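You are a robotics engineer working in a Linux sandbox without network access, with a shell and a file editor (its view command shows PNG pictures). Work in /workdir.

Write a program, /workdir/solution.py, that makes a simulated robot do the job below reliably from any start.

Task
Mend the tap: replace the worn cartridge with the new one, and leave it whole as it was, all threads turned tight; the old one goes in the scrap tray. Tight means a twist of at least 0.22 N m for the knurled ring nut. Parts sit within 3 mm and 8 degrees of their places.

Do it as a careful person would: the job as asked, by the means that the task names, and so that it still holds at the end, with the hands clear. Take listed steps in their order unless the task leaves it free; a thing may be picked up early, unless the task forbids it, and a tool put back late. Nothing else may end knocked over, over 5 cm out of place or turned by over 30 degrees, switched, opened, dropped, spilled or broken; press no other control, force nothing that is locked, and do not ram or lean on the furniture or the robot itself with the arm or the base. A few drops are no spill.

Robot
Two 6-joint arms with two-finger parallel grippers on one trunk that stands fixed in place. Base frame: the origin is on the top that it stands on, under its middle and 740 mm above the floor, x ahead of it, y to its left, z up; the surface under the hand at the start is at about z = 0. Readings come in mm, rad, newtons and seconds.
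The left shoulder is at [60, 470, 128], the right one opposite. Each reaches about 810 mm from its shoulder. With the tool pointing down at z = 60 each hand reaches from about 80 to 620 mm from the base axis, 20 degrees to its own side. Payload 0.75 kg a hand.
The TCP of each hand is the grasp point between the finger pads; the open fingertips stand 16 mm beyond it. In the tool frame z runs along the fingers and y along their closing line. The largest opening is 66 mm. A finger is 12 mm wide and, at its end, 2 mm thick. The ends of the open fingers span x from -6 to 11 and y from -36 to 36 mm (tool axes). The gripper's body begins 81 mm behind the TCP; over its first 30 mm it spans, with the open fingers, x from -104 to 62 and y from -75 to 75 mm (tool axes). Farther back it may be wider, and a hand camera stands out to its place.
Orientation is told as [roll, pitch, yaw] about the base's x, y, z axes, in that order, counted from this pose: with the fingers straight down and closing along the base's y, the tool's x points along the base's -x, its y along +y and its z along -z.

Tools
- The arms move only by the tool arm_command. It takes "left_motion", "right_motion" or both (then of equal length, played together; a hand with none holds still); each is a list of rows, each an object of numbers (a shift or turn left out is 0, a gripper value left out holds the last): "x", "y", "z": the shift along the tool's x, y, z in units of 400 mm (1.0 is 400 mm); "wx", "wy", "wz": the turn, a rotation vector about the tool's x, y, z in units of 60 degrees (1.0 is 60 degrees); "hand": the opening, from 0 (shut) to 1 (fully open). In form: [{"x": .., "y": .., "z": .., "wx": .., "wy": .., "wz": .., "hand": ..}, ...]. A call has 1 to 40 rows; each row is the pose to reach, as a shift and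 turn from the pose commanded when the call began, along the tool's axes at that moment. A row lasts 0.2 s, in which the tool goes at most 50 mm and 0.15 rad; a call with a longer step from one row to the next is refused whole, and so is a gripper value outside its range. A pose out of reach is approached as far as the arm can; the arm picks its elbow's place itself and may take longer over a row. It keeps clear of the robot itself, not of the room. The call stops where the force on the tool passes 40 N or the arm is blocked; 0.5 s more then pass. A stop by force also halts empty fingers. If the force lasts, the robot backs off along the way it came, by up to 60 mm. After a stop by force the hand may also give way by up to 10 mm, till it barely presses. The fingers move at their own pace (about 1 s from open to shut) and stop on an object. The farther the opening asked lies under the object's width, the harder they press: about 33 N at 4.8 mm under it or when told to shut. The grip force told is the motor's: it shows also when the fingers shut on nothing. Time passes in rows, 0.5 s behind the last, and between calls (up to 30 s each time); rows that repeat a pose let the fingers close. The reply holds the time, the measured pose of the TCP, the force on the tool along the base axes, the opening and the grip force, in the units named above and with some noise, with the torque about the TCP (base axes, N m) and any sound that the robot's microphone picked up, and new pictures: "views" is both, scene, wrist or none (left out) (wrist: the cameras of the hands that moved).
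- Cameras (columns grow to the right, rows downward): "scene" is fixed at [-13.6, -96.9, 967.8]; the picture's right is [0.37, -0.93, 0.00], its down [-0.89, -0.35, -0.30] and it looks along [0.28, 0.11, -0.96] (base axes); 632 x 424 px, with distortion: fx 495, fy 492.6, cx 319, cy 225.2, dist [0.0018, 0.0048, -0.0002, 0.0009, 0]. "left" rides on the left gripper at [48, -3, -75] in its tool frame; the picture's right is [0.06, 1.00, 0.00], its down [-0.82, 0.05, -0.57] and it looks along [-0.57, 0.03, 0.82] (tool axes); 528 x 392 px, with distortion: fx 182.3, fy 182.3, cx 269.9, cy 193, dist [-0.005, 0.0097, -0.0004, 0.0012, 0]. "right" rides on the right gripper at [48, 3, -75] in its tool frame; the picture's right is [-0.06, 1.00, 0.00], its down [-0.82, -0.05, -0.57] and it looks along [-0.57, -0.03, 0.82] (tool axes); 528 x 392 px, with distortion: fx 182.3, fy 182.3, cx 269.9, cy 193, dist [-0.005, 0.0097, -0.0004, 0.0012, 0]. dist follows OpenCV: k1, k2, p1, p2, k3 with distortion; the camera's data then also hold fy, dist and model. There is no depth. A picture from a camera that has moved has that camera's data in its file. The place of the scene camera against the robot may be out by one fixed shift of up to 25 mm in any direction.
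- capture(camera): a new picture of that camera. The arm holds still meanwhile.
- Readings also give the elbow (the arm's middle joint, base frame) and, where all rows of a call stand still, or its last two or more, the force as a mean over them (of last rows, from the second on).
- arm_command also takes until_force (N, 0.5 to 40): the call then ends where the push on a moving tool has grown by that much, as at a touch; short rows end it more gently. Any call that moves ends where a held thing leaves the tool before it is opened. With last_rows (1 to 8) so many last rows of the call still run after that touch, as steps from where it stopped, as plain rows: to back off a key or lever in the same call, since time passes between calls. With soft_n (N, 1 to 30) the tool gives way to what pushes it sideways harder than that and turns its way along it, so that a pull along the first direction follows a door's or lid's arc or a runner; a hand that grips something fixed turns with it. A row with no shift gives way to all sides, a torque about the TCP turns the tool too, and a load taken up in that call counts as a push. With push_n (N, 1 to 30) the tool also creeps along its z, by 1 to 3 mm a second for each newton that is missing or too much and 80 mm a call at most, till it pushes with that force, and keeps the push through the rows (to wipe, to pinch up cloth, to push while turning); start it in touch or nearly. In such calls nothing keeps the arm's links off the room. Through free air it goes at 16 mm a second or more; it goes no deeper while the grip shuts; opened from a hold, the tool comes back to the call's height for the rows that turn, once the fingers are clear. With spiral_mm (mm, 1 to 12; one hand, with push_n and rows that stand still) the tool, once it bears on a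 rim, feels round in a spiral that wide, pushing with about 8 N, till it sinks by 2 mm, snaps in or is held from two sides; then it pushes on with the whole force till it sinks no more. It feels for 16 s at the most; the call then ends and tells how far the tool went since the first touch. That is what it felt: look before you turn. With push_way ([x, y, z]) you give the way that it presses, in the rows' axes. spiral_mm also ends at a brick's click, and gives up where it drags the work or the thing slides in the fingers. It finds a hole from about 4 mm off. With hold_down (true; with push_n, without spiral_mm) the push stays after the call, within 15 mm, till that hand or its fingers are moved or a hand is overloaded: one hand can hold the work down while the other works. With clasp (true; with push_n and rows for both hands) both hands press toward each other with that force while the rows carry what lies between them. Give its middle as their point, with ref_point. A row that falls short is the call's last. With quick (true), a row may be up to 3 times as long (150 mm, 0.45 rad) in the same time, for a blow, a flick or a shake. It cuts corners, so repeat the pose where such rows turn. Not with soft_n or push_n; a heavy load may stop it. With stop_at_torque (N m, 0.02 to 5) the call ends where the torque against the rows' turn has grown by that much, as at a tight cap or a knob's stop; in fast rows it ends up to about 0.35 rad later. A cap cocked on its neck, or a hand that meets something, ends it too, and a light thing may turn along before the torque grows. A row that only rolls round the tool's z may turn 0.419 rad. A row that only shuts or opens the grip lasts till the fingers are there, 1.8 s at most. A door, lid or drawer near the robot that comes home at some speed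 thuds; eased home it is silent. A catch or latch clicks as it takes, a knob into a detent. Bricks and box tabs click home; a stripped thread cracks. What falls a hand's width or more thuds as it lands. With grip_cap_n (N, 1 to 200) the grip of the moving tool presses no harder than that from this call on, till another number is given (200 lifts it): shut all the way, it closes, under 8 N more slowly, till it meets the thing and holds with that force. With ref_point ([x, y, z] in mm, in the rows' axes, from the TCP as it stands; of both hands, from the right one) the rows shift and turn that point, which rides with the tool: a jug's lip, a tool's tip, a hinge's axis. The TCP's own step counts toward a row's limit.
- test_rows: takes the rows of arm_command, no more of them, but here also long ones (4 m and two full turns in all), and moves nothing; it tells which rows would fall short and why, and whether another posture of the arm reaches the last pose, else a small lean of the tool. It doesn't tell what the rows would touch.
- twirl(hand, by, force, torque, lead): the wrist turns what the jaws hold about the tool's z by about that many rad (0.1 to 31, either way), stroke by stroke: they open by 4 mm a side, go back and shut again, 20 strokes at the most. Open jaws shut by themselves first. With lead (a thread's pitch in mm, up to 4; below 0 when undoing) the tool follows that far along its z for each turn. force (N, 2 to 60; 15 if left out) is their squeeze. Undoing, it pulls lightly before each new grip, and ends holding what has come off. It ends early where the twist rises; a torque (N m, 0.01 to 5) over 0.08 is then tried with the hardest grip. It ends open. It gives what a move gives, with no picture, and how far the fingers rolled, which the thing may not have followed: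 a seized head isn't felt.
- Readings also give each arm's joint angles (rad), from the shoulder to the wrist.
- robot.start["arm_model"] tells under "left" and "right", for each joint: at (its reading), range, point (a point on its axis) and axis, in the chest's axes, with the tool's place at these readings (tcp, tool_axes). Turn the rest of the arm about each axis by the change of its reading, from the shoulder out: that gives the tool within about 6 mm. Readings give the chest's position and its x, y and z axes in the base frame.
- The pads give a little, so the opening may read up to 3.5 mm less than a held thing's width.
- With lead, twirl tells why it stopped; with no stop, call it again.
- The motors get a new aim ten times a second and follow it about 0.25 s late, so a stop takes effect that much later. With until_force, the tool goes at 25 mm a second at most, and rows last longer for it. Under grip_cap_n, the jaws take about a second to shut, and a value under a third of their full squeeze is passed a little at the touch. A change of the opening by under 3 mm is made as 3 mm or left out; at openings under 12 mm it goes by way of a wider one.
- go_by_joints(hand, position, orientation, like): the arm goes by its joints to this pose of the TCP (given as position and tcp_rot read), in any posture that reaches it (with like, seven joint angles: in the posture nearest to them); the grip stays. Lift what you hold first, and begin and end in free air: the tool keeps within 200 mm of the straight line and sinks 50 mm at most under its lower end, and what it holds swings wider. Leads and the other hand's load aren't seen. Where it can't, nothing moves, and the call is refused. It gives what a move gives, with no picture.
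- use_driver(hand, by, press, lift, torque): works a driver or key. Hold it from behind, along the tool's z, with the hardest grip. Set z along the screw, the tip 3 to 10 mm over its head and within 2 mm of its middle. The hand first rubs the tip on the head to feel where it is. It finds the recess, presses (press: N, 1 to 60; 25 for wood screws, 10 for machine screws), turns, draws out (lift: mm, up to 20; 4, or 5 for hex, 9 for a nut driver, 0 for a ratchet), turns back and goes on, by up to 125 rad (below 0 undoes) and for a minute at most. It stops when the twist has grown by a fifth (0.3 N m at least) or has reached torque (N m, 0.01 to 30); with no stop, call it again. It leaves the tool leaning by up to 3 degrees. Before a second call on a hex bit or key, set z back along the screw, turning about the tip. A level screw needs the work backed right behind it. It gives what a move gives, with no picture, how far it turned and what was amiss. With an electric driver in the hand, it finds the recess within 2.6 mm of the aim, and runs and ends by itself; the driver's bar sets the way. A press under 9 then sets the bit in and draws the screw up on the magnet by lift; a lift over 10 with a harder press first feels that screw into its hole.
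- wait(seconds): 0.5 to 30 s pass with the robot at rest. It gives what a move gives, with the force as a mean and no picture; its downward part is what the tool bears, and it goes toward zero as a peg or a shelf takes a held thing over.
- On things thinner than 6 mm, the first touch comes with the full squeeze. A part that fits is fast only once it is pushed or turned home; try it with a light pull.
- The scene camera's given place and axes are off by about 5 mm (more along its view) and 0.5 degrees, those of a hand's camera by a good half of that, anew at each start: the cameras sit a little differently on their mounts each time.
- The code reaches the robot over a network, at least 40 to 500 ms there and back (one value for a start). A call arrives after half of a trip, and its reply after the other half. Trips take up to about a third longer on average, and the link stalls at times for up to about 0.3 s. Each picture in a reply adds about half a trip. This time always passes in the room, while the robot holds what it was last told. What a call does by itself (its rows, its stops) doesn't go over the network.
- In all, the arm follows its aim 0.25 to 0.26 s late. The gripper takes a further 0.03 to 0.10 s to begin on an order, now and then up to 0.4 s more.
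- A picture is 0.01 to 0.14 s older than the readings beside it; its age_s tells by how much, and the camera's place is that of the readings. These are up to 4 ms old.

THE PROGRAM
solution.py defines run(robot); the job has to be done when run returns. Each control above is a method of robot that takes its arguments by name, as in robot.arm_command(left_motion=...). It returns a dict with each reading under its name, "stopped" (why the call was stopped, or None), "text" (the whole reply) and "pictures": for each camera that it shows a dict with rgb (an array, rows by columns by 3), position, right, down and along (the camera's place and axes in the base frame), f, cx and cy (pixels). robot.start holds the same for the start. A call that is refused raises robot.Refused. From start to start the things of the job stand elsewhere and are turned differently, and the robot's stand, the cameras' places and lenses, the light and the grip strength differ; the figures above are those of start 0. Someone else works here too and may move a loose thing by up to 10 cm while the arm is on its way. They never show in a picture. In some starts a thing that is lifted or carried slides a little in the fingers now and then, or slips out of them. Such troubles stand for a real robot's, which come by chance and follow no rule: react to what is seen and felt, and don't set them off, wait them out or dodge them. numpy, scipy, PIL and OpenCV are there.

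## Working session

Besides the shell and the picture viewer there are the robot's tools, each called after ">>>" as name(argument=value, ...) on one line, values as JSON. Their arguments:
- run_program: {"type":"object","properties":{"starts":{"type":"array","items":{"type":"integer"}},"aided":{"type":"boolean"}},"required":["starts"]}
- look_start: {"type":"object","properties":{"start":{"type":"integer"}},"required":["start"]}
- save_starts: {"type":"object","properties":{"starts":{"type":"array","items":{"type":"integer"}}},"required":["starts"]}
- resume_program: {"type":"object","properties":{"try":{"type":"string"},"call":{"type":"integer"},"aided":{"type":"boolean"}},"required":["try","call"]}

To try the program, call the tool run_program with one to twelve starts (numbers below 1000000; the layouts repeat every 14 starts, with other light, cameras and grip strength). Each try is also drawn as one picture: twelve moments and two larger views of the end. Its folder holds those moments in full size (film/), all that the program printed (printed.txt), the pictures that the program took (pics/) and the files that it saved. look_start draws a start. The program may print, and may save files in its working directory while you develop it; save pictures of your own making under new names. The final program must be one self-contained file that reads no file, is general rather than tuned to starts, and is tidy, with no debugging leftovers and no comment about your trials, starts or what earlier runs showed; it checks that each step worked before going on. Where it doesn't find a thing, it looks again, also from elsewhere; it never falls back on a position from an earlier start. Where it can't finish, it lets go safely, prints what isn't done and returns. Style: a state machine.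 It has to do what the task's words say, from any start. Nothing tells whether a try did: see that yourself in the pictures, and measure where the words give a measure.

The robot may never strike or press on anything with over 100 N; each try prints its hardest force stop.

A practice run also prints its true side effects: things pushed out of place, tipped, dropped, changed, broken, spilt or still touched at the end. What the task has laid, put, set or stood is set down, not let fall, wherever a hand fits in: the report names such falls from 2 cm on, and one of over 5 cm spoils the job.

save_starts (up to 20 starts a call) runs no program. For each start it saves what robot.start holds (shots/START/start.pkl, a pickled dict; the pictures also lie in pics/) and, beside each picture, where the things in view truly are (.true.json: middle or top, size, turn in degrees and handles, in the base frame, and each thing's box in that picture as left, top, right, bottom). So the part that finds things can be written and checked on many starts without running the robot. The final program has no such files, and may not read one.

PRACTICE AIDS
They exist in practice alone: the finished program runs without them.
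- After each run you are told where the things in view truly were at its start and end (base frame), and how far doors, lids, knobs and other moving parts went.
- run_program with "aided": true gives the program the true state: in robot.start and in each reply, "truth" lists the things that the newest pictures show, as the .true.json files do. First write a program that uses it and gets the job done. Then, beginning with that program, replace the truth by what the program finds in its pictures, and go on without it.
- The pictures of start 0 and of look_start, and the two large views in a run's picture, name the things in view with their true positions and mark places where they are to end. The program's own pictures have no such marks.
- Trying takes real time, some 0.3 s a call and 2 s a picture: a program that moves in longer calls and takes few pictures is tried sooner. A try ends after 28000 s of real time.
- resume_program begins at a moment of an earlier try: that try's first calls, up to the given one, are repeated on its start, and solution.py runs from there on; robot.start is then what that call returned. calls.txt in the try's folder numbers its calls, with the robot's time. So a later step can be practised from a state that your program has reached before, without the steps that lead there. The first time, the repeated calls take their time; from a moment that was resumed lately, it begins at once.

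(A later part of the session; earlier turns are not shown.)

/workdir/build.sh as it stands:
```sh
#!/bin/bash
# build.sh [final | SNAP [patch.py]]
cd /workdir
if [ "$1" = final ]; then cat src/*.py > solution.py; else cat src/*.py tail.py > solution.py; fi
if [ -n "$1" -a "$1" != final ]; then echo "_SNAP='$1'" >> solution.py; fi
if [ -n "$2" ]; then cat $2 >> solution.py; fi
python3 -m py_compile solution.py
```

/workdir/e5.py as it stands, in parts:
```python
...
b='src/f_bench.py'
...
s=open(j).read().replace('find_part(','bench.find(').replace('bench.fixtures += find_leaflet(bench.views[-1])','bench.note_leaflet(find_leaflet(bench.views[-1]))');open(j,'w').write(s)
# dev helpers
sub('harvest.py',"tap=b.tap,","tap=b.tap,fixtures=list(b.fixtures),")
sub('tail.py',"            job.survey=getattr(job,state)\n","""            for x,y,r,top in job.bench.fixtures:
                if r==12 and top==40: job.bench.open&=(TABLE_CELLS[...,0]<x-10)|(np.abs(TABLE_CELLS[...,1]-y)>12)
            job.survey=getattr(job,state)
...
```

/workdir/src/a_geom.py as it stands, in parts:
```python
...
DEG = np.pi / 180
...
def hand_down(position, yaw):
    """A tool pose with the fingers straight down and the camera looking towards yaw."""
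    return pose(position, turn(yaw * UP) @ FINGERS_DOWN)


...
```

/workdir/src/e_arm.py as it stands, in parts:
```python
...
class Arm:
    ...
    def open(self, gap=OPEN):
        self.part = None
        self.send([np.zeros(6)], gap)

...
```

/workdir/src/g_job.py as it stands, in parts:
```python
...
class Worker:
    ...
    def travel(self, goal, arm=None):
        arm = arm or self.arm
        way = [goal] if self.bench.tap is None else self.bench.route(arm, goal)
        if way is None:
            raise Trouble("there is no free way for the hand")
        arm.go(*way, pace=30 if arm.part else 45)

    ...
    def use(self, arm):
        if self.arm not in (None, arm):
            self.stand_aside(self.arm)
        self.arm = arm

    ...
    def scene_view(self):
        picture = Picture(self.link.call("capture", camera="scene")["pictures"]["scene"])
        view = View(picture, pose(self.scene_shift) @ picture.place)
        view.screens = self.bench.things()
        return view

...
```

View /workdir/v/a.png

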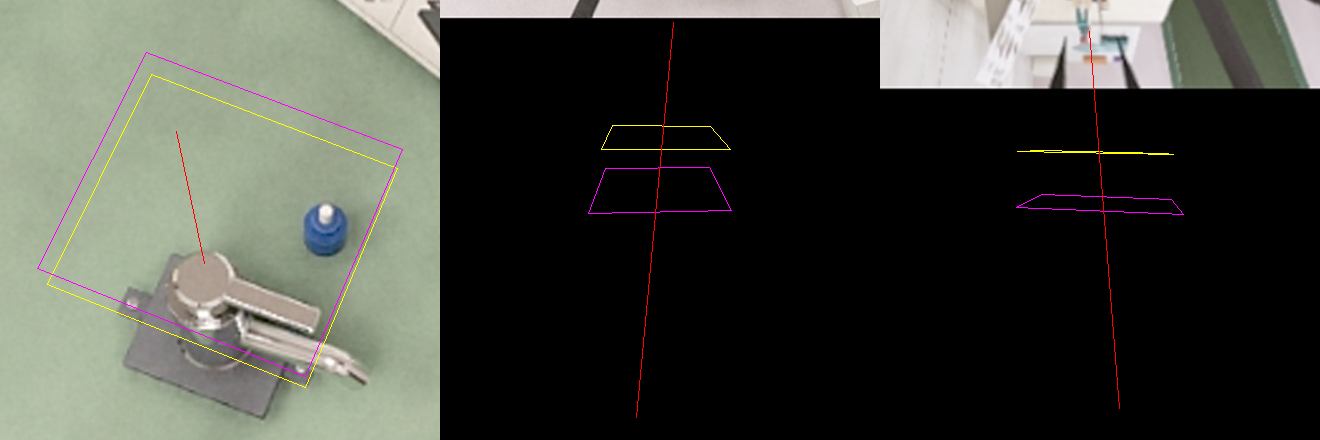

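```bash
cd /workdir && cat > p.py <<'E'
def _patch(job):
    def look():
        L,R=job.arms;out=[]
        job.use(R);job.travel(hand_down((300,-10,205),100*DEG))
        for yaw in (0,-45,-90,-135,-180,90):
            job.travel(hand_down((290,230,50),yaw*DEG),L)
            v=R.look();out.append((v.picture.rgb,v.pixels,L.tool));s=job.scene_view();out.append((s.picture.rgb,s.pixels,L.tool))
            for rgb,pix,T in out[-2:]:
                _SAVE.append((rgb,pix.__self__.picture,pix.__self__.place,T))
        _pk.dump([(a,dict(focal=b.focal,centre=b.centre,dist=b.dist),c,d) for a,b,c,d in _SAVE],open('hand.pkl','wb'))
    job.take_stock=lambda:look()
_SAVE=[]
E
./build.sh "" p.py
```

```text
(no output)
```

>>> run_program(starts=[4], aided=true)

```text
start 4: the program ran to its end; ended at 102 s after 46 calls; force stops 0; side effects: none; picture: runs/038_start4/film.png
truly, at the start (base frame, mm): new cartridge middle [277.0, -227.0, 31.0], turned -170.0 degrees; chrome shroud middle [215.0, -50.0, 99.0], turned -90.0 degrees; tap lever middle [215.0, -82.0, 137.0], turned -90.0 degrees; scrap tray top [225.0, -400.0, 4.0], turned -90.0 degrees; scrap tray middle [225.0, -400.0, 15.0], turned -90.0 degrees
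truly, at the end (base frame, mm): new cartridge middle [277.0, -227.0, 31.0], turned -170.0 degrees; chrome shroud middle [215.0, -50.0, 99.0], turned -90.0 degrees; tap lever middle [215.0, -82.0, 137.0], turned -90.0 degrees; scrap tray top [225.0, -400.0, 4.0], turned -90.0 degrees; scrap tray middle [225.0, -400.0, 15.0], turned -90.0 degrees; duct tape middle [660.0, 380.0, 24.0], turned -90.0 degrees
Not done: these are not in their places: worn cartridge, new cartridge, ring nut, shroud, lever.
cpu 7
```

```bash
cd /workdir && ls && wc -l src/*.py && cat build.sh
```

```text
__pycache__
an1.py
an2.py
an3.py
an4.py
ba0.py
ba1.pkl
ba1.py
ba2.py
ba3.py
ba4.py
build.sh
cal_all.pkl
ch.sh
chaos.py
data
dev.py
drop.py
e1.py
e10.py
e11.py
e12.py
e13.py
e14.py
e15.py
e16.py
e17.py
e2.py
e3.py
e4.py
e5.py
e6.py
e7.py
e8.py
e9.py
ed.py
ev.sh
fd.sh
fing.py
fs.sh
harvest.py
jid.py
jid2.py
jid3.py
ld.py
lib.py
lint.py
mk.sh
mont.py
old_g_job.py.txt
p.py
pic.py
pics
redo.py
replay.py
runs
shots
snap.py
snaps
solution.py
src
src_025
src_027
st.sh
start0
stop.py
t1.py
t10.py
t11.py
t12.py
t13.py
t14.py
t15.py
t16.py
t17.py
t18.py
t19.py
t2.py
t20.py
t21.py
t22.py
t23.py
t24.py
t25.py
t26.py
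t27.py
t28.py
t29.py
t3.py
t4.py
t5.py
t6.py
t7.py
t8.py
t9.py
tail.py
tl.sh
v
zoom.py
   182 src/a_geom.py
   219 src/b_edges.py
   142 src/c_shapes.py
   323 src/d_sight.py
   305 src/e_arm.py
   327 src/f_bench.py
   666 src/g_job.py
  2164 total
#!/bin/bash
# build.sh [final | SNAP [patch.py]]
cd /workdir
if [ "$1" = final ]; then cat src/*.py > solution.py; else cat src/*.py tail.py > solution.py; fi
if [ -n "$1" -a "$1" != final ]; then echo "_SNAP='$1'" >> solution.py; fi
if [ -n "$2" ]; then cat $2 >> solution.py; fi
python3 -m py_compile solution.py
```

```bash
cd /workdir && cat src/a_geom.py src/b_edges.py src/c_shapes.py
```

```text
"""Replace the cartridge of a mixer tap with a two-armed robot.

The hand cameras do the measuring: edges of known shapes (the fingers, the tap's foot plate, the round
parts) are fitted to the pictures, which tells how far the arm's readings are from the truth and where
things are.  A state machine takes the tap apart, swaps the cartridge and builds the tap up again, and
checks every step by sight and by feel.  Lengths are in mm, angles in rad, poses are 4 x 4 matrices.
"""
import copy
from collections import Counter
from contextlib import suppress
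from itertools import chain, islice

import cv2
import numpy as np
from scipy import ndimage
from scipy.optimize import least_squares
from scipy.spatial.transform import Rotation

DEG = np.pi / 180
UP = np.array([0.0, 0.0, 1.0])
FINGERS_DOWN = np.diag([-1.0, 1.0, -1.0])
FIRM_PUSH = 30      # N, for the push fits
PITCH = 1.5         # of the ring nut's thread
TWIST = 0.42        # N m, read at the wrist: what makes the nut tight, the joint's friction and a margin
LEAST_TWIST = 0.34  # N m, enough where the fingers slide before that


# ---------------------------------------------------------------- geometry

def turn(vector):
    return cv2.Rodrigues(np.asarray(vector, float))[0]


def turn_of(matrix):
    return Rotation.from_matrix(matrix).as_rotvec()


def pose(position=(0, 0, 0), rotation=None):
    out = np.eye(4)
    out[:3, 3] = position
    if rotation is not None:
        out[:3, :3] = rotation
    return out


def nudge(x):
    """The pose made of a shift x[:3] and a rotation vector x[3:]."""
    return pose(x[:3], turn(x[3:]))


def gap_between(start, goal):
    """The shift and turn, along the outer axes, that take one pose to the other."""
    return np.r_[goal[:3, 3] - start[:3, 3], turn_of(goal[:3, :3] @ start[:3, :3].T)]


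def apart(one, other):
    """How far two poses are from each other, a turn of one degree counting as one mm."""
    return norm(gap_between(one, other) / np.repeat([1, DEG], 3))


def moved(start, x):
    """The pose after a shift and a turn about its own origin, along the outer axes."""
    return pose(start[:3, 3] + x[:3], turn(x[3:]) @ start[:3, :3])


def carry(frame, points):
    return np.asarray(points, float) @ frame[:3, :3].T + frame[:3, 3]


def inverse(frame):
    return pose(-frame[:3, :3].T @ frame[:3, 3], frame[:3, :3].T)


def norm(v):
    return float(np.linalg.norm(v))


def wrap(angle):
    return (angle + np.pi) % (2 * np.pi) - np.pi


def heading(v):
    return float(np.arctan2(v[1], v[0]))


def along(angle):
    return np.array([np.cos(angle), np.sin(angle), 0.0])


def upright(position, yaw=0.0):
    return pose(position, turn(yaw * UP))


def level_with(frame, onto):
    """A pose at the origin of onto and with its z, turned as little as can be from that of frame."""
    return pose(onto[:3, 3], turn(np.cross(frame[:3, 2], onto[:3, 2])) @ frame[:3, :3])


def hand_down(position, yaw):
    """A tool pose with the fingers straight down and the camera looking towards yaw."""
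    return pose(position, turn(yaw * UP) @ FINGERS_DOWN)


def yaw_of_hand(tool):
    return heading(-tool[:3, 0])


def lean_of(frame):
    return float(np.arccos(np.clip(abs(frame[2, 2]), 0, 1)))


# ---------------------------------------------------------------- pictures

def tones_of(rgb):
    """Greenness, warmth and brightness of each pixel on a log scale, counted from those of the green table."""
    red, green, blue = np.log(cv2.GaussianBlur(rgb, (0, 0), 0.9) + 6).transpose(2, 0, 1)
    tones = np.dstack([green - (red + blue) / 2, red - blue, (red + green + blue) / 3])
    some = tones[::3, ::3].reshape(-1, 3)
    some = some[(some[:, 2] > 3.4) & (np.abs(some[:, 1]) < 0.5) & (some[:, 0] > 0.1)]
    return tones - (np.median(some, 0) if len(some) > 300 else np.float32([0.2, 0.05, 4.8]))


def likeness(tones, colour):
    """How well tones match a colour given as the lowest and highest tones that it has: 0 to 1."""
    low, high = np.float32(colour)
    return np.exp(-((np.maximum(np.maximum(low - tones, tones - high), 0) / np.float32([0.05, 0.12, 0.2])) ** 2).sum(-1))


TABLE = (-0.05, -0.2, -1.1), (0.3, 0.3, 0.9)
SLATE = (-0.3, -0.3, -1.5), (-0.15, 0.2, 0.4)
CHROME = (-0.4, -0.3, -2.0), (-0.15, 0.4, 1.5)
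BRASS = (-0.1, 0.5, -1.8), (0.5, 2.2, 1.2)
GLARE = (-0.2, -0.1, 0.4), (0.05, 0.6, 1.5)
BROWN = (-0.3, 0.12, -2.0), (-0.12, 0.7, 0.9)
BLUE = (-0.6, -2.5, -2.2), (0.1, -0.7, 0.5)
PAPER = (-0.45, -0.3, -0.1), (-0.1, 0.5, 1.5)
RED = (-1.5, 0.9, -2.2), (-0.5, 2.8, 0.5)


class Picture:
    """One camera picture, its lens and its stated place."""

    def __init__(self, data):
        self.rgb = np.asarray(data["rgb"], np.float32)
        self.height, self.width = self.rgb.shape[:2]
        self.focal = np.array([data["f"], data.get("fy", data["f"])], float)
        self.centre = np.array([data["cx"], data["cy"]], float) - 0.5
        self.dist = np.asarray(data.get("dist", np.zeros(5)), float)
        u, _, vt = np.linalg.svd(np.array([data["right"], data["down"], data["along"]], float).T)
        self.place = pose(data["position"], u @ vt)
        self.tones, self.heed = tones_of(self.rgb), None
        self.trace(self.rgb)

    def trace(self, image):
        """Makes an image the one in which edges are sought.  grain tells which way its edges run."""
        self.smooth = cv2.GaussianBlur(image, (0, 0), 0.6)
        down, right = np.gradient(self.smooth, axis=(0, 1))
        self.grain = cv2.GaussianBlur(np.dstack([(a * b).sum(-1) for a in (right, down) for b in (right, down)]), (0, 0), 1)

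    def project(self, points):
        """Pixels of points given in the camera's frame."""
        z = np.maximum(points[..., 2], 1.0)
        x, y = np.clip(points[..., 0] / z, -3, 3), np.clip(points[..., 1] / z, -3, 3)
        k1, k2, p1, p2, k3 = self.dist
        r2 = x * x + y * y
        radial = 1 + r2 * (k1 + r2 * (k2 + r2 * k3))
        u = x * radial + 2 * p1 * x * y + p2 * (r2 + 2 * x * x)
        v = y * radial + 2 * p2 * x * y + p1 * (r2 + 2 * y * y)
        return np.stack([u, v], -1) * self.focal + self.centre

    def holds(self, pixels, margin=2):
        u, v = pixels[..., 0], pixels[..., 1]
        return (u > margin) & (v > margin) & (u < self.width - 1 - margin) & (v < self.height - 1 - margin)


def sample(image, pixels):
    """Bilinear values of an image at an array of pixels."""
    flat = np.asarray(pixels, np.float32).reshape(-1, 2)
    rows = len(flat) // 1024 + 1
    grid = np.resize(flat, (rows, 1024, 2))
    values = cv2.remap(image, grid, None, cv2.INTER_LINEAR, borderMode=cv2.BORDER_REPLICATE)
    return values.reshape((rows * 1024,) + image.shape[2:])[:len(flat)].reshape(pixels.shape[:-1] + image.shape[2:])


# ---------------------------------------------------------------- fitting edges

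ANY = (0.0, 0.0, 0.0)
BRIGHTER = (0.3, 0.5, 0.2)
GREENER = (-1.0, 2.0, -1.0)


class Edges:
    """Points on the edges of a shape, each with its direction and the colour change that is expected
    on crossing it from left to right in the picture's sense (ANY if that is not known)."""

    def __init__(self, points, tangents, change=ANY, label=0):
        self.points = np.asarray(points, float).reshape(-1, 3)
        self.tangents = np.array(np.broadcast_to(tangents, self.points.shape), float)
        self.change = np.array(np.broadcast_to(change, self.points.shape), float)
        self.label = np.array(np.broadcast_to(label, len(self.points)))

    def __add__(self, other):
        return Edges(*(np.concatenate([getattr(self, key), getattr(other, key)])
                       for key in ("points", "tangents", "change", "label")))

    def __getitem__(self, keep):
        return Edges(self.points[keep], self.tangents[keep], self.change[keep], self.label[keep])

    def __len__(self):
        return len(self.points)

    def seen(self, picture, frame):
        """Pixels and unit normals of the points, for the shape at frame in the camera's axes."""
        pixels = picture.project(carry(frame, self.points))
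        ahead = picture.project(carry(frame, self.points + 0.1 * self.tangents)) - pixels
        ahead /= np.linalg.norm(ahead, axis=1)[:, None] + 1e-9
        return pixels, np.c_[ahead[:, 1], -ahead[:, 0]]


def line(a, b, count, change=ANY, label=0, span=(0.06, 0.94)):
    a, b = np.asarray(a, float), np.asarray(b, float)
    return Edges(a + np.linspace(*span, count)[:, None] * (b - a), (b - a) / norm(b - a), change, label)


def ring(radius, z, count=48, change=ANY, label=0):
    a = np.linspace(0, 2 * np.pi, count, endpoint=False)
    return Edges(np.c_[radius * np.cos(a), radius * np.sin(a), np.full(count, z)],
                 np.c_[np.sin(a), -np.cos(a), np.zeros(count)], change, label)


def hidden(points, eye, solids):
    """Which points are hidden from the eye, or nearly, by upright cylinders (x, y, radius, bottom, top)."""
    out = np.zeros(len(points), bool)
    way = eye - points
    rise = np.where(np.abs(way[:, 2]) < 1e-6, 1e-6, way[:, 2])
    length = np.linalg.norm(way, axis=1)
    for x, y, radius, bottom, top in solids:
        flat = points[:, :2] - (x, y)
        a, b = (bottom + 0.8 - points[:, 2]) / rise, (top - 0.8 - points[:, 2]) / rise
        first, last = np.maximum(np.minimum(a, b), 0), np.minimum(np.maximum(a, b), 1)
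        t = np.clip(-(flat * way[:, :2]).sum(1) / ((way[:, :2] ** 2).sum(1) + 1e-9), first, last)
        margin = np.clip(0.06 * t * length - 1.5, -0.8, 2.5)
        out |= (last > first) & (np.linalg.norm(flat + t[:, None] * way[:, :2], axis=1) < radius + margin)
    return out


def contrast(picture, pixels, normals, change, half=0.6):
    """How strongly the picture changes across the edge points, in the way that is expected."""
    step = sample(picture.smooth, pixels + half * normals) - sample(picture.smooth, pixels - half * normals)
    strength = np.where(change.any(-1), (step * change).sum(-1), np.sqrt((step ** 2).mean(-1)))
    return strength if picture.heed is None else strength * sample(picture.heed, pixels)


def find_edges(picture, pixels, normals, change, reach):
    """The offset along each normal to the best edge within reach, and that edge's strength."""
    offsets = np.arange(-reach - 1, reach + 1.01, 0.25)
    profile = contrast(picture, pixels[:, None] + normals[:, None] * offsets[:, None], normals[:, None],
                       change[:, None])
    peak = np.zeros_like(profile, bool)
    peak[:, 1:-1] = (profile[:, 1:-1] >= profile[:, :-2]) & (profile[:, 1:-1] >= profile[:, 2:])
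    merit = np.where(peak & (np.abs(offsets) <= reach), profile, 0) * np.exp(-0.7 * (offsets / reach) ** 2)
    best = merit.argmax(1)
    strength = np.where(merit.max(1) > 0, profile[np.arange(len(best)), best], 0)
    weight = np.maximum(profile - 0.7 * strength[:, None], 0) * (np.abs(offsets - offsets[best][:, None]) <= 1)
    return (weight * offsets).sum(1) / (weight.sum(1) + 1e-9), strength


class Fit:
    """A shape laid over a picture.  frame_of(x) is its pose in the camera's axes for some parameters x, and
    edges_of(pose) are its edges in view.  good tells which of their points lie on an edge of the picture."""

    def __init__(self, picture, frame_of, edges_of):
        self.picture, self.frame_of, self.edges_of = picture, frame_of, edges_of

    def match(self, x, reach, faint=3.0):
        """Pairs each point with the picture's best edge within reach."""
        self.edges = self.edges_of(self.frame_of(x))
        pixels, self.normals = self.edges.seen(self.picture, self.frame_of(x))
        offset, strength = find_edges(self.picture, pixels, self.normals, self.edges.change, reach)
        self.targets, self.trust = pixels + self.normals * offset[:, None], np.clip(strength / faint - 1, 0, 1)

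    def misses(self, x):
        return ((self.picture.project(carry(self.frame_of(x), self.edges.points)) - self.targets) * self.normals).sum(1)

    def conclude(self, x):
        self.frame, self.good = self.frame_of(x), (self.trust > 0.3) & (np.abs(self.misses(x)) < 0.9)
        del self.frame_of, self.edges_of

    def share(self, *labels):
        chosen = np.isin(self.edges.label, labels) if labels else np.ones(len(self.good), bool)
        return float(self.good[chosen].mean()) if chosen.sum() >= 8 else 0.0

    def count(self, *labels):
        return int((self.good & np.isin(self.edges.label, labels)).sum())

    def support(self):
        """How well the picture bears the fit out, 0 to 1.  Only edges that run the right way count, points that
        fall together count as one, and edges that are all parallel count for little."""
        grain = sample(self.picture.grain, self.targets).reshape(-1, 2, 2)
        across = np.einsum("ni,nij,nj->n", self.normals, grain, self.normals) / (np.einsum("nii->n", grain) + 1e-6)
        _, cell, counts = np.unique(self.targets // 2.5, axis=0, return_inverse=True, return_counts=True)
        weights = self.good * np.clip((across - 0.7) / 0.2, 0, 1) / counts[cell.ravel()]
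        least, most = np.linalg.eigvalsh(self.normals.T * weights @ self.normals)
        return float(weights.sum() / max(len(counts), 40) * min(1, 4 * least / (most + 1e-6)))


def fit_edges(fits, spread, reaches, x=None):
    """Finds the parameters at which the edges of some fits lie on their pictures' edges.  spread tells how far
    from zero each parameter is expected to be."""
    spread = np.asarray(spread, float)
    x = np.zeros(len(spread)) if x is None else np.array(x, float)

    def misses(y):
        return np.concatenate([fit.misses(y) for fit in fits])

    for reach in reaches:
        for fit in fits:
            fit.match(x, reach)
        trust = np.concatenate([fit.trust for fit in fits])
        for width in (reach, reach / 2, reach / 3):
            miss = misses(x)
            slope = np.array([misses(x + 1e-3 * step) - miss for step in np.diag(spread)]).T / 1e-3
            weight = trust / (1 + (miss / width) ** 2) ** 2 / 0.7 ** 2
            x -= spread * np.linalg.solve(slope.T * weight @ slope + np.eye(len(x)), slope.T @ (weight * miss) + x / spread)
    for fit in fits:
        fit.conclude(x)


def merits(picture, edges, frames, half=1.5, enough=25.0):
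    """How well the edges match the picture at each of many poses."""
    frames = np.asarray(frames)
    axes = frames[:, :3, :3].transpose(0, 2, 1)
    points = edges.points @ axes + frames[:, None, :3, 3]
    pixels = picture.project(points)
    ahead = picture.project(points + 0.1 * edges.tangents @ axes) - pixels
    ahead /= np.linalg.norm(ahead, axis=-1, keepdims=True) + 1e-9
    normals = np.stack([ahead[..., 1], -ahead[..., 0]], -1)
    values = contrast(picture, pixels, normals, edges.change[None], half)
    return (np.tanh(values / enough) * picture.holds(pixels)).mean(1)


def grid(*axes):
    return np.stack(np.meshgrid(*axes, indexing="ij"), -1).reshape(-1, len(axes))


def steps(limit, size):
    return np.arange(-round(limit / size), round(limit / size) + 1) * size


def shifted(frame, shifts):
    """Many copies of a pose, shifted along the outer axes."""
    frames = np.repeat(frame[None], len(shifts), 0)
    frames[:, :3, 3] += shifts
    return frames


# ---------------------------------------------------------------- the fingers

OPEN = 66.0
# Corners of a finger's outline in the tool frame; y counts outwards from the gripping face.
FINGER = np.array([[22.9, 13.6, -39.7], [8.9, 0.0, 15.1], [-1.4, 0.0, 15.2], [-13.3, 0.0, -56.3]])


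def finger_corners(gap, side):
    return (FINGER + [0, gap / 2, 0]) * [1, side, 1]


def finger_edges(gap):
    edges = None
    for side in (-1, 1):
        outer, tip_near, tip_far, root = finger_corners(gap, side)
        change = -side * np.array(BRIGHTER)
        for piece in (line(outer, tip_near, 20, change, span=(0.2, 0.95)),
                      line(tip_near, tip_far, 5, change, span=(0.25, 0.75)),
                      line(tip_far, root, 30, change, span=(0.03, 0.8))):
            edges = piece if edges is None else edges + piece
    return edges


def fit_mount(picture, stated, gap):
    """The camera's true pose on the hand, from the outline of the open fingers; None if it isn't seen."""
    edges = finger_edges(gap)
    shifts = grid(steps(9, 1.5), steps(9, 1.5), steps(14, 2))
    frames = shifted(inverse(stated), -shifts @ stated[:3, :3])
    start = shifts[merits(picture, edges, frames, 3.0).argmax()]
    fit = Fit(picture, lambda x: inverse(moved(stated, x)), lambda frame: edges)
    fit_edges([fit], [3, 3, 5] + [0.4 * DEG] * 3, (6, 4, 2.5, 1.5), np.r_[start, 0, 0, 0])
    return inverse(fit.frame) if fit.share() > 0.75 else None


def behind_fingers(picture, mount, gap, pixels, margin=3):
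    """Which pixels the fingers cover, or lie too close to them."""
    out = np.zeros(len(pixels), bool)
    for side in (-1, 1):
        corners = picture.project(carry(inverse(mount), finger_corners(gap, side)))
        inside = np.ones(len(pixels), bool)
        for a, b in zip(corners, corners[1:]):
            normal = np.array([b[1] - a[1], a[0] - b[0]]) / norm(b - a)
            inside &= -side * (pixels - a) @ normal < margin
        out |= inside
    return out


# ---------------------------------------------------------------- the tap and its parts

def spots(radius, z, count):
    return ring(radius, z, count).points


class Shape:
    """A thing's edges, and the upright cylinders that fill it.  Its origin is the foot of its axis."""

    def __init__(self, edges, solids):
        self.edges, self.solids = edges, np.array(solids, float)

    def outline(self, eye, up):
        """The edges to look for, given the eye and the way up in the shape's own axes."""
        return self.edges

    def silhouette(self, eye, up):
        """The edges that have the thing on one side only, as if it were white."""
        edges = self.outline(eye, up)
        aside = np.cross(edges.tangents, edges.points - eye)
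        aside *= 4 / (np.linalg.norm(aside, axis=1)[:, None] + 1e-9)
        left, right = (hidden(2 * (edges.points + way * aside) - eye, eye, self.solids) for way in (-1, 1))
        return Edges(edges.points, edges.tangents, np.where(right[:, None], 1, -1) * np.array(BRIGHTER))[left != right]


def wall_line(solid, angle):
    _, _, radius, bottom, top = solid
    foot = radius * along(angle)
    return line(foot + bottom * UP, foot + top * UP, int((top - bottom) / 3), span=(0.15, 0.85))


class Part(Shape):
    """A loose part.  face are points of its upper side that show its colour, around are points just beside it.
    On the tap its foot is guided from the height entry down to its seat.  Over its foot, the TCP is at the height
    grip when it is held, and the fingertips at ledge when they press it home."""

    def __init__(self, name, shape, colour, face, around, entry, seat, grip, ledge, flank=None):
        super().__init__(shape.edges, shape.solids)
        self.flank = flank
        self.name, self.colour, self.face, self.around = name, colour, face, around
        self.entry, self.seat, self.grip, self.ledge = entry, seat, grip, ledge
        self.radius, self.height = self.solids[0, 2], self.solids[:, 4].max()
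        self.middle = self.solids[0, 4] / 2 * UP
        self.has_handle, self.squat, self.speckled = bool(self.solids[:, 0].any()), bool(self.height < 2 * self.radius), colour is BROWN
        self.core = np.concatenate([spots(0.7 * self.radius, share * self.solids[0, 4], 8) for share in (0.25, 0.75)])
        self.shell = np.concatenate([spots(radius, z, 16 if radius > 10 else 4) + (x, y, 0)
                                     for x, y, radius, *ends in self.solids for z in ends])

    def outline(self, eye, up):
        """The sides of a matt part stand out from the background.  Chrome mirrors the table, so of a part that is
        on its side only the flank shows: the quarter of its wall that mirrors the room, and the handle's edge."""
        if self.flank is None:
            return sum((wall_line(solid, heading(eye) + side * np.arccos(solid[2] / norm(eye[:2])))
                        for solid in self.solids if norm(eye[:2]) > 1.3 * solid[2] for side in (-1, 1)), self.edges)
        if abs(up[2]) > 0.5:
            return self.edges
        middle, points = heading(along(heading(eye)) + along(heading(up))), self.flank.points
        lit = np.where(points[:, 0] > self.radius + 1, points[:, 1] * up[1] > 0, points @ along(middle) > 0.7 * self.radius)
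        return sum((wall_line(self.solids[0], middle + side * 48 * DEG) for side in (-1, 1)), self.flank[lit])

    def resting(self, rotation):
        """The pose in which the part, turned like this, rests on the table with its middle over the origin."""
        x, y, _ = rotation @ self.middle
        return pose((-x, -y, -(self.shell @ rotation[2]).min()), rotation)

    def rests(self, tumbled):
        """The ways in which the part may lie on the table, each as its poses and by how many degrees it may be
        tilted from them.  One that has tumbled may be on its head or its side, or propped up by something."""

        def round_about(*tilts, step=6, droop=0.0):
            alike = not self.has_handle and tilts[0] % 180 == 0
            yaws = [0.0] if alike else np.arange(0, 360, step) * DEG
            rests = [self.resting(turn((0, droop * DEG, 0)) @ turn((tilt * DEG, 0, 0))) for tilt in tilts]
            return [upright((0, 0, 0), yaw) @ rest for rest in rests for yaw in yaws]

        standing, inverted = round_about(0), round_about(180)
        if not tumbled:
            return [(standing, 0.7)]
        if self.has_handle:
            return [(standing, 0.7), (inverted, 0.7), (standing, 6), (inverted, 6)] + [
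                (round_about(tilt, step=4, droop=8), 2) for tilt in (90, -90)]
        propped = round_about(12, 30, 50, 70, 110, 130, 150, 168, step=18)
        return [(standing, 0.7), (round_about(90), 2), (propped, 6)] + [(inverted, 0.7)] * self.squat


class Plate(Shape):
    """The tap's foot plate with its two tabs.  The spout, which points along x, is among its solids."""

    def __init__(self):
        pieces = [line(np.r_[side * np.array(a), z], np.r_[side * np.array(b), z], count, GREENER, span=span)
                  for a, b, z, count, span in (((-60, 50), (60, 50), 8, 30, (0.04, 0.96)),
                                               ((60, 50), (60, 14), 8, 10, (0.08, 0.95)),
                                               ((60, -14), (60, -50), 8, 10, (0.05, 0.92)),
                                               ((63, 12), (82, 12), 4, 4, (0.1, 0.85)),
                                               ((82, 12), (82, -12), 4, 6, (0.15, 0.85)),
                                               ((82, -12), (63, -12), 4, 4, (0.15, 0.9)))
                  for side in (-1, 1)]
        spout = [(x, 0, 13, 45, 78) for x in range(30, 110, 10)] + [(110, 0, 14, 35, 72)]
        super().__init__(sum(pieces[1:], pieces[0]), [(0, 0, 31, 9, 13)] + spout)

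    def outline(self, eye, up):
        """Where a side of the plate faces the eye, its lower edge borders on the table."""
        edges = self.edges[:]
        edges.points = edges.points.copy()
        edges.points[((eye - edges.points) * np.cross(UP, edges.tangents)).sum(1) > 0, 2] = 0.3
        return edges


def bar_edges(*corners):
    """The two long edges of a bar's face, and its end."""
    return line(*corners[:2], 20) + line(*corners[1:3], 6, span=(0.2, 0.8)) + line(*corners[2:], 20)


PLATE = Plate()
BODY = Shape(ring(27.65, 78) + ring(20.6, 96.5), [(0, 0, 28, 8, 78), (0, 0, 20.6, 78, 96.5)])
NECK_TOP = 96.5
CARTRIDGE = Shape(ring(17.0, 32.4) + ring(11.2, 41.9, 32) + ring(4.85, 61, 16) + ring(17.2, 0.3, 36),
                  [(0, 0, 17.5, 0, 32.4), (0, 0, 11.2, 32.4, 41.9), (0, 0, 5, 41.9, 61)])


def tap_parts():
    """The worn and the new cartridge, the ring nut, the shroud and the lever."""
    cartridge = dict(shape=CARTRIDGE, face=np.r_[spots(14, 32, 10), spots(8, 42, 6)], around=spots(27, 24, 16),
                     entry=NECK_TOP, seat=78, grip=37, ledge=42)
    nut = Shape(ring(24.2, 28) + ring(12.5, 28, 24) + ring(24.75, 0) + ring(21, 0), [(0, 0, 25, 0, 28)])
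    shroud = Shape(ring(27.9, 42) + ring(12.8, 42, 24) + ring(26.2, 0), [(0, 0, 28.5, 0, 42)])
    lever = Shape(ring(17.95, 25) + ring(20.95, 21.8) + ring(20.9, 0) + ring(5.5, 0, 16) +
                  bar_edges((24, 9.1, 17), (84.5, 8.4, 22), (84.5, -8.4, 22), (24, -9.1, 17)),
                  [(0, 0, 21, 0, 22), (0, 0, 18, 22, 25)] + [(x, 0, 8.5, 16, 22.5) for x in range(28, 80, 8)])
    lever_flank = ring(20.9, 0, 60) + ring(21, 16, 60) + ring(20.7, 22.7, 60)
    for y in (-8.7, 8.7):
        lever_flank += bar_edges((21, y, 16), (84, y, 16), (84, y, 23), (21, y, 23))
    return (Part("worn cartridge", colour=BROWN, **cartridge),
            Part("new cartridge", colour=BLUE, **cartridge),
            Part("ring nut", nut, BRASS, spots(18.5, 28, 16), spots(33, 22, 16),
                 entry=NECK_TOP, seat=86, grip=19, ledge=28),
            Part("shroud", shroud, CHROME, np.r_[spots(17, 42, 8), spots(23, 42, 12)], spots(35, 42, 16),
                 entry=114, seat=78, grip=28, ledge=42, flank=ring(27.9, 42, 80) + ring(28.2, 0, 80)),
            Part("lever", lever, CHROME, np.r_[spots(6, 25, 5), spots(14, 25, 11)], spots(27, 22, 16),
                 entry=140, seat=124, grip=19, ledge=25, flank=lever_flank))
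```

```bash
cd /workdir && cat src/d_sight.py
```

```text
# ---------------------------------------------------------------- seeing things

def peaks(scores, count, spacing):
    """The cells with the highest scores in an array, no two of them closer than so many cells."""
    scores, tops = scores.copy(), []
    for _ in range(count):
        tops.append(np.unravel_index(scores.argmax(), scores.shape))
        scores[tuple(slice(max(k - spacing, 0), k + spacing + 1) for k in tops[-1])] = 0
    return tops


class View:
    """A picture taken from a known place.  screens are the (shape, pose) of things that may hide others."""

    def __init__(self, picture, place, tool=None, gap=OPEN):
        self.picture, self.place, self.tool, self.gap = picture, place, tool, gap
        self.screens, self.silhouettes = [], False

    def without(self, *shapes):
        """The same view, in which these shapes are not taken to hide anything."""
        view = copy.copy(self)
        view.screens = [screen for screen in self.screens if screen[0] not in shapes]
        return view

    def in_white(self, colour):
        """The same view, in which what has a colour is white, and only silhouettes count as edges."""
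        view = copy.copy(self)
        view.picture, view.silhouettes = copy.copy(self.picture), True
        view.picture.trace(np.dstack([40 * likeness(self.picture.tones, colour)] * 3))
        return view

    def beyond_screens(self):
        """The same view, in which the edges of the known things are not heeded."""
        view = copy.copy(self)
        view.picture = copy.copy(self.picture)
        view.picture.heed = np.ones(self.picture.rgb.shape[:2], np.float32)
        for shape, frame in self.screens:
            edges = self.edges(alone(shape), frame)
            ends = [self.pixels(carry(frame, edges.points + way * edges.tangents)) for way in (-3, 3)]
            cv2.polylines(view.picture.heed, list(np.int32(np.round(np.stack(ends, 1)))), False, 0, 4)
        return view

    def pixels(self, points):
        return self.picture.project(carry(inverse(self.place), points))

    def shows(self, points, screens=()):
        """Which points are in the picture with nothing known in front of them."""
        flat = np.reshape(points, (-1, 3))
        pixels = self.pixels(flat)
        out = self.picture.holds(pixels) & ((flat - self.place[:3, 3]) @ self.place[:3, 2] > 10)
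        if self.tool is not None:
            out &= ~behind_fingers(self.picture, inverse(self.tool) @ self.place, self.gap, pixels)
        for shape, frame in self.screens + list(screens):
            back = inverse(frame)
            out &= ~hidden(carry(back, flat), carry(back, self.place[:3, 3]), shape.solids)
        return out.reshape(np.shape(points)[:-1])

    def colour(self, points, *colours):
        tones = sample(self.picture.tones, self.pixels(points))
        return np.max([likeness(tones, colour) for colour in colours], 0)

    def share(self, points, *colours):
        """The share of the visible points, along the last axis, that have such a colour; less if few are visible."""
        visible = self.shows(points)
        return (self.colour(points, *colours) * visible).sum(-1) / np.maximum(visible.sum(-1), 0.6 * visible.shape[-1])

    def looks_like(self, part, points):
        """How well points match a part's colour, 0 to 1.  Glare may bleach brass, so there it counts half."""
        own = self.share(points, part.colour)
        return (own + self.share(points, BRASS, GLARE)) / 2 if part.colour is BRASS else own

    def edges(self, pieces, frame):
        """The visible edges of a thing made of (shape, pose in the thing), each labelled with its piece's number."""
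        placed, found = [(shape, frame @ at) for shape, at in pieces], []
        for number, (shape, at) in enumerate(pieces):
            eye = carry(inverse(frame @ at), self.place[:3, 3])
            edges = (shape.silhouette if self.silhouettes else shape.outline)(eye, (frame @ at)[2, :3])
            found.append(Edges(carry(at, edges.points), edges.tangents @ at[:3, :3].T, edges.change, number))
        edges = sum(found[1:], found[0])
        return edges[self.shows(carry(frame, edges.points), placed)]

    def fit(self, pieces, guess, pivot, spread, reaches=(3, 2, 1.5)):
        return fit_in([self], pieces, guess, pivot, spread, reaches)

    def merits(self, pieces, guess, frames, half, thinning=1):
        """How well a thing's edges match at each of many poses near the guess."""
        edges = self.edges(pieces, guess)[::thinning]
        return merits(self.picture, edges, inverse(self.place) @ np.asarray(frames), half) if len(edges) >= 8 else np.zeros(len(frames))

    def best_of(self, pieces, guess, frames, half=1.0):
        values = self.merits(pieces, guess, frames, half)
        return frames[values.argmax()] if values.any() else guess


def views_of(part, views):
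    """The views in which a part is fitted.  Speckles make edges everywhere, so then the silhouette is fitted too."""
    views = [view.without(part) for view in views]
    return views + [view.in_white(part.colour) for view in views if part.speckled]


def fit_in(views, pieces, guess, pivot, spread, reaches=(3, 2, 1.5)):
    """Fits a thing that may be off its guessed pose by spread: mm along and degrees about the pivot's axes.  It is
    the fit in the first view; each further one has its say, but may be a little out of place."""

    def laid_over(number, view):
        before, after = inverse(view.place) @ pivot, inverse(pivot) @ guess
        return Fit(view.picture, lambda x: pose(np.r_[x[4 + 2 * number:6 + 2 * number] * (number > 0), 0]) @ before @ nudge(x[:6]) @ after,
                   lambda frame: view.edges(pieces, view.place @ frame))

    fits = [laid_over(*each) for each in enumerate(views)]
    fit_edges(fits, np.r_[np.array(spread) * np.repeat([1, DEG], 3), [0.7, 0.7] * (len(views) - 1)], reaches)
    fits[0].pose, fits[0].score = views[0].place @ fits[0].frame, np.mean([fit.support() for fit in fits])
    return fits[0]


def hunt(views, part, guesses, shifts, spread, count):
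    """The fits of a part from so many promising starts: some guessed poses, each tried with many shifts."""
    hopes, starts = [], []
    for guess in guesses:
        frames = shifted(guess, shifts)
        values = sum(view.merits(alone(part), guess, frames, 1.5, 2) for view in views)
        hopes += [(values[k], frames[k]) for k in np.argsort(-values)[:3 * count]]
    for _, frame in sorted(hopes, key=lambda hope: -hope[0])[:20 * count]:
        if len(starts) < count and all(apart(frame, start) > 3.5 for start in starts):
            starts.append(frame)
    return [weigh(views, part, fit_in(views, alone(part), start, upright(carry(start, part.middle)), spread)) for start in starts]


def weigh(views, part, fit):
    """Lowers the score of a fit where the part's colour is lacking."""
    shares = [max(view.looks_like(part, carry(fit.pose, points)) for points in (part.face, part.core)) for view in views]
    fit.score *= min(1, 0.1 + 1.4 * np.mean(shares))
    return fit


def best(fits):
    return max(fits, key=lambda fit: fit.score, default=None)


def alone(shape):
    return [(shape, np.eye(4))]


CELL = 3.0
TABLE_CELLS = grid(np.arange(-60, 700, CELL), np.arange(-600, 600, CELL), [0.0]).reshape(254, 400, 3)


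def box_template(length, width, yaw, band):
    """Two kernels that average over a band just inside, and just outside, a rectangle's border."""
    offsets = steps(np.hypot(length, width) / 2 + band + CELL, CELL)
    x, y, _ = (grid(offsets, offsets, [0.0]) @ turn(yaw * UP)).T.reshape(3, len(offsets), -1)
    beyond = np.maximum(np.abs(x) - length / 2, np.abs(y) - width / 2)
    bands = (beyond < -1) & (beyond > -band), (beyond > 1) & (beyond < band)
    return [np.float32(cells / cells.sum()) for cells in bands]


def find_boxes(view, length, width, z, colour, count):
    """The likeliest places of a coloured rectangle on the table, as (score, pose)."""
    points = TABLE_CELLS + z * UP
    visible = view.shows(points)
    inside, outside = (np.float32(np.where(visible, view.colour(points, each), 0.3)) for each in (colour, TABLE))
    yaws = np.arange(0, np.pi, 5 * DEG)
    scores = np.array([cv2.filter2D(inside, -1, inner) * cv2.filter2D(outside, -1, outer)
                       for inner, outer in (box_template(length, width, yaw, 11) for yaw in yaws)])
    best = scores.max(0)
    return [(float(best[cell]), upright(TABLE_CELLS[cell], yaws[scores.argmax(0)[cell]])) for cell in peaks(best, count, 15)]


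def find_leaflet(view):
    """Points along the lower edge of the leaflet, from which it leans back."""
    light = view.shows(TABLE_CELLS) & (view.colour(TABLE_CELLS, PAPER) > 0.5)
    labels, _ = ndimage.label(ndimage.binary_closing(ndimage.binary_opening(light, iterations=2), iterations=5))
    sizes = np.r_[0, np.bincount(labels.ravel())[1:]]
    if sizes.max() * CELL ** 2 < 100 ** 2:
        return []
    hull = cv2.convexHull(cv2.findNonZero(np.uint8(labels == sizes.argmax())))
    sheet = cv2.fillConvexPoly(np.zeros(light.shape, np.uint8), hull, 1)
    edge = TABLE_CELLS[sheet.argmax(0), np.arange(sheet.shape[1])][sheet.any(0)]
    return edge[np.linspace(0, len(edge) - 1, 24).astype(int)]


def cells_near(point, reach):
    return np.linalg.norm((TABLE_CELLS - point)[..., :2], axis=-1) < reach


def likely_places(view, part, cells):
    """The places, among some cells of the table, where something of the part's size and colour stands out."""
    cells = cells.copy()
    cells[cells] = view.colour(TABLE_CELLS[cells][:, None] + part.face[::3], TABLE, RED).mean(-1) < 0.8
    feet, scores = TABLE_CELLS[cells][:, None], np.zeros(cells.shape)
    slopes = np.hypot(*np.gradient(view.picture.smooth.mean(-1))) * view.picture.heed
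    rims = feet + 0.8 * part.around * [1, 1, 0] + part.around * UP
    busy = (sample(cv2.GaussianBlur(np.tanh(slopes / 6), (0, 0), 3), view.pixels(rims)) * view.shows(rims)).mean(-1)
    free = view.share(feet + part.around, TABLE, RED)
    scores[cells] = view.looks_like(part, feet + part.face) * np.minimum(busy / 0.4, 1) * (0.3 + 0.7 * free)
    scores = ndimage.gaussian_filter(scores, 1)
    return [TABLE_CELLS[cell] for cell in peaks(scores, 4, 6) if scores[cell] > 0.1]


def changed_places(before, after, cells, near):
    """The places, among some cells of the table, where something has turned up between two views of one camera.
    The nearer to a point, the likelier."""
    points = TABLE_CELLS + 16 * UP
    old, new = (sample(view.picture.tones, after.pixels(points)) for view in (before, after))
    change = np.clip((np.abs(new - old) / [0.06, 0.15, 0.35]).max(-1) - 0.6, 0, 1) * (1 - likeness(new, TABLE))
    scores = ndimage.gaussian_filter(change * before.shows(points) * after.shows(points), 4) * cells
    scores *= (scores > 0.1) * np.exp(-np.linalg.norm((TABLE_CELLS - near)[..., :2], axis=-1) / 150)
    return [TABLE_CELLS[cell] for cell in peaks(scores, 2, 20) if scores[cell] > 0.01]


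def fit_about(views, part, guesses, wobble):
    """The fit of a part that lies about at one of some poses, from which it may be tilted by some degrees.  The
    less it rests squarely on the table, the less it is believed."""
    for shifts, count in ((grid(steps(10, 2), steps(10, 2), [0.0, 7.0][:1 + (wobble > 1)]), 3),
                          (grid(steps(4, 1), steps(4, 1), steps(6, 3)), 8)):
        fits = hunt(views, part, guesses, shifts, [3, 3, 2, wobble, wobble, 5], count)
        for fit in fits:
            fit.score *= 1 - 0.02 * wobble - 0.03 * np.clip(abs(carry(fit.pose, part.shell)[:, 2].min()) - 4, 0, 6)
        guesses = [best(fits).pose]
    return best(fits)


def find_part(views, part, cells, tumbled):
    """The best fit of a part on some cells of the table, upright unless it has tumbled; None if there is none."""
    places = likely_places(views[0].without(part).beyond_screens(), part, cells)
    views = [view.beyond_screens() for view in views_of(part, views)]
    return best(fit_about(views, part, pose(place) @ rests, wobble) for place in places for rests, wobble in part.rests(tumbled))


def find_again(view, part, frame):
    """The fit of a part near the pose at which it was last seen."""
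    views = [each.beyond_screens() for each in views_of(part, [view])]
    return fit_about(views, part, [frame], 0.7 if lean_of(frame) < 5 * DEG else 3)


def find_held(view, part, guess):
    """The fit of the part between the fingers, which may have slid and swung from its guessed pose in the tool."""
    views, spread = views_of(part, [view]), [3, 0.7, 3, 0.7, 5, 5]

    def swung(angle):
        return view.tool @ pose(carry(guess, part.middle), turn((0, angle, 0))) @ pose(-carry(guess, part.middle)) @ guess

    fit = fit_in(views, alone(part), view.tool @ guess, view.tool, spread)
    for angles, play in ((steps(18, 3), 10), (steps(177, 6), 24)):
        shifts = grid(steps(play, 1.5), [0], steps(play, 1.5)) @ view.tool[:3, :3].T
        other = best(hunt(views, part, [swung(angle * DEG) for angle in angles], shifts, spread, 6))
        fit = other if other.score > fit.score + 0.002 * play else fit
        if fit.score > 0.5:
            break
    return fit


def fit_hanging(views, part, seat):
    """The fit of a part that has fallen on the tap and hangs there tilted or, if it has a handle, turned."""
    if part.has_handle:
        play, turns = 2.5, steps(180, 6)[:, None] * UP
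    else:
        play, turns = 15, [tilt * along(way) for tilt in range(0, 181, 12)
                           for way in np.linspace(0, 2 * np.pi, int(30 * np.sin(tilt * DEG)) + 1, endpoint=False)]
    guesses = [seat @ pose(part.middle, turn(each * DEG)) @ pose(-part.middle) for each in turns]
    shifts = grid(steps(play, 3), steps(play, 3), np.arange(0, 33, 4.0))
    return best(hunt(views, part, guesses, shifts, [3, 3, 3, 5, 5, 5], 25))


def fit_seated(views, part, seat):
    """The fit of a part that is straight on the tap, at its seat or over it."""
    guess = views[0].best_of(alone(part), seat, shifted(seat, np.arange(-2, 22, 1.0)[:, None] * UP))
    return weigh(views, part, fit_in(views, alone(part), guess, guess, [0.4, 0.4, 3, 0.5, 0.5, 8]))


def find_on_tap(views, part, seat):
    """The fit of the tap's topmost part, with how far it rises over its seat and whether it is crooked; None if it
    isn't there.  It takes more than one view to tell how a crooked part hangs."""
    several, views = len(views) > 1, views_of(part, views)
    fit, crooked = fit_seated(views, part, seat), False
    if several:
        other = fit_hanging(views, part, seat)
        off = inverse(seat) @ other.pose
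        askew = off[2, 2] < np.cos(7 * DEG) or norm(off[:2, 3]) > 5 or part.has_handle and off[0, 0] < np.cos(10 * DEG)
        if other.score > fit.score + 0.12:
            fit, crooked = other, askew
    fit.rise, fit.crooked = float(carry(inverse(seat), fit.pose[:3, 3])[2]), crooked
    return fit


def find_tray(*views):
    """The pose of the red tray in the view that shows it best; None if none does."""
    score, frame = max((find_boxes(view, 130, 110, 26, RED, 1)[0] for view in views), key=lambda box: box[0])
    return frame if score > 0.25 else None


def tap_pieces(stack):
    """The tap with the parts that are on it, for fitting.  Piece 0 is the plate."""
    return [(PLATE, np.eye(4)), (BODY, np.eye(4))] + [(part, upright(part.seat * UP)) for part in stack]


def fit_tap(view, stack, tap):
    """The fit of the tap in a hand camera's picture, near a pose; None if it isn't clearly there."""
    view, pieces = view.without(PLATE, BODY, *stack), tap_pieces(stack)
    fit = view.fit(pieces, tap, view.tool, [1, 1, 1, 0.25, 0.25, 0.6])
    if fit.share(0) < 0.85:
        guess = view.best_of(pieces, tap, shifted(tap, grid(steps(14, 2), steps(14, 2), steps(12, 4))), 1.5)
        fit = best([fit, view.fit(pieces, guess, view.tool, [3, 3, 3, 1, 1, 1.5], (5, 3, 2, 1.5))])
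    return fit if fit.share(0) > 0.6 and fit.count(0) > 20 else None


def fit_tap_afresh(view, stack):
    """The fit of the tap in a hand camera's picture, wherever it stands; None if it isn't clearly there."""
    pieces = tap_pieces(stack)
    for _, box in find_boxes(view, 120, 100, 8, SLATE, 3):
        fits = []
        for quarter in range(4):
            guess = box @ upright((0, 0, 0), quarter * np.pi / 2)
            guess = view.fit(pieces[:1], guess, guess, [8, 8, 15, 2, 2, 6], (8, 5, 3, 2)).pose
            leans = [guess @ nudge(np.r_[0, 0, 0, lean, 0]) for lean in grid(steps(7, 0.5), steps(7, 0.5)) * DEG]
            guess = view.best_of(pieces[2:], guess, leans)
            fits.append(view.fit(pieces, guess, guess, [4, 4, 8, 2, 2, 2], (4, 3, 2, 1.5)))
        fit = max(fits, key=lambda each: each.good.sum() * each.share())
        if fit.share(0) > 0.7 and fit.count(0) > 45 and fit.share(len(pieces) - 1) > 0.5:
            return fit
    return None
```

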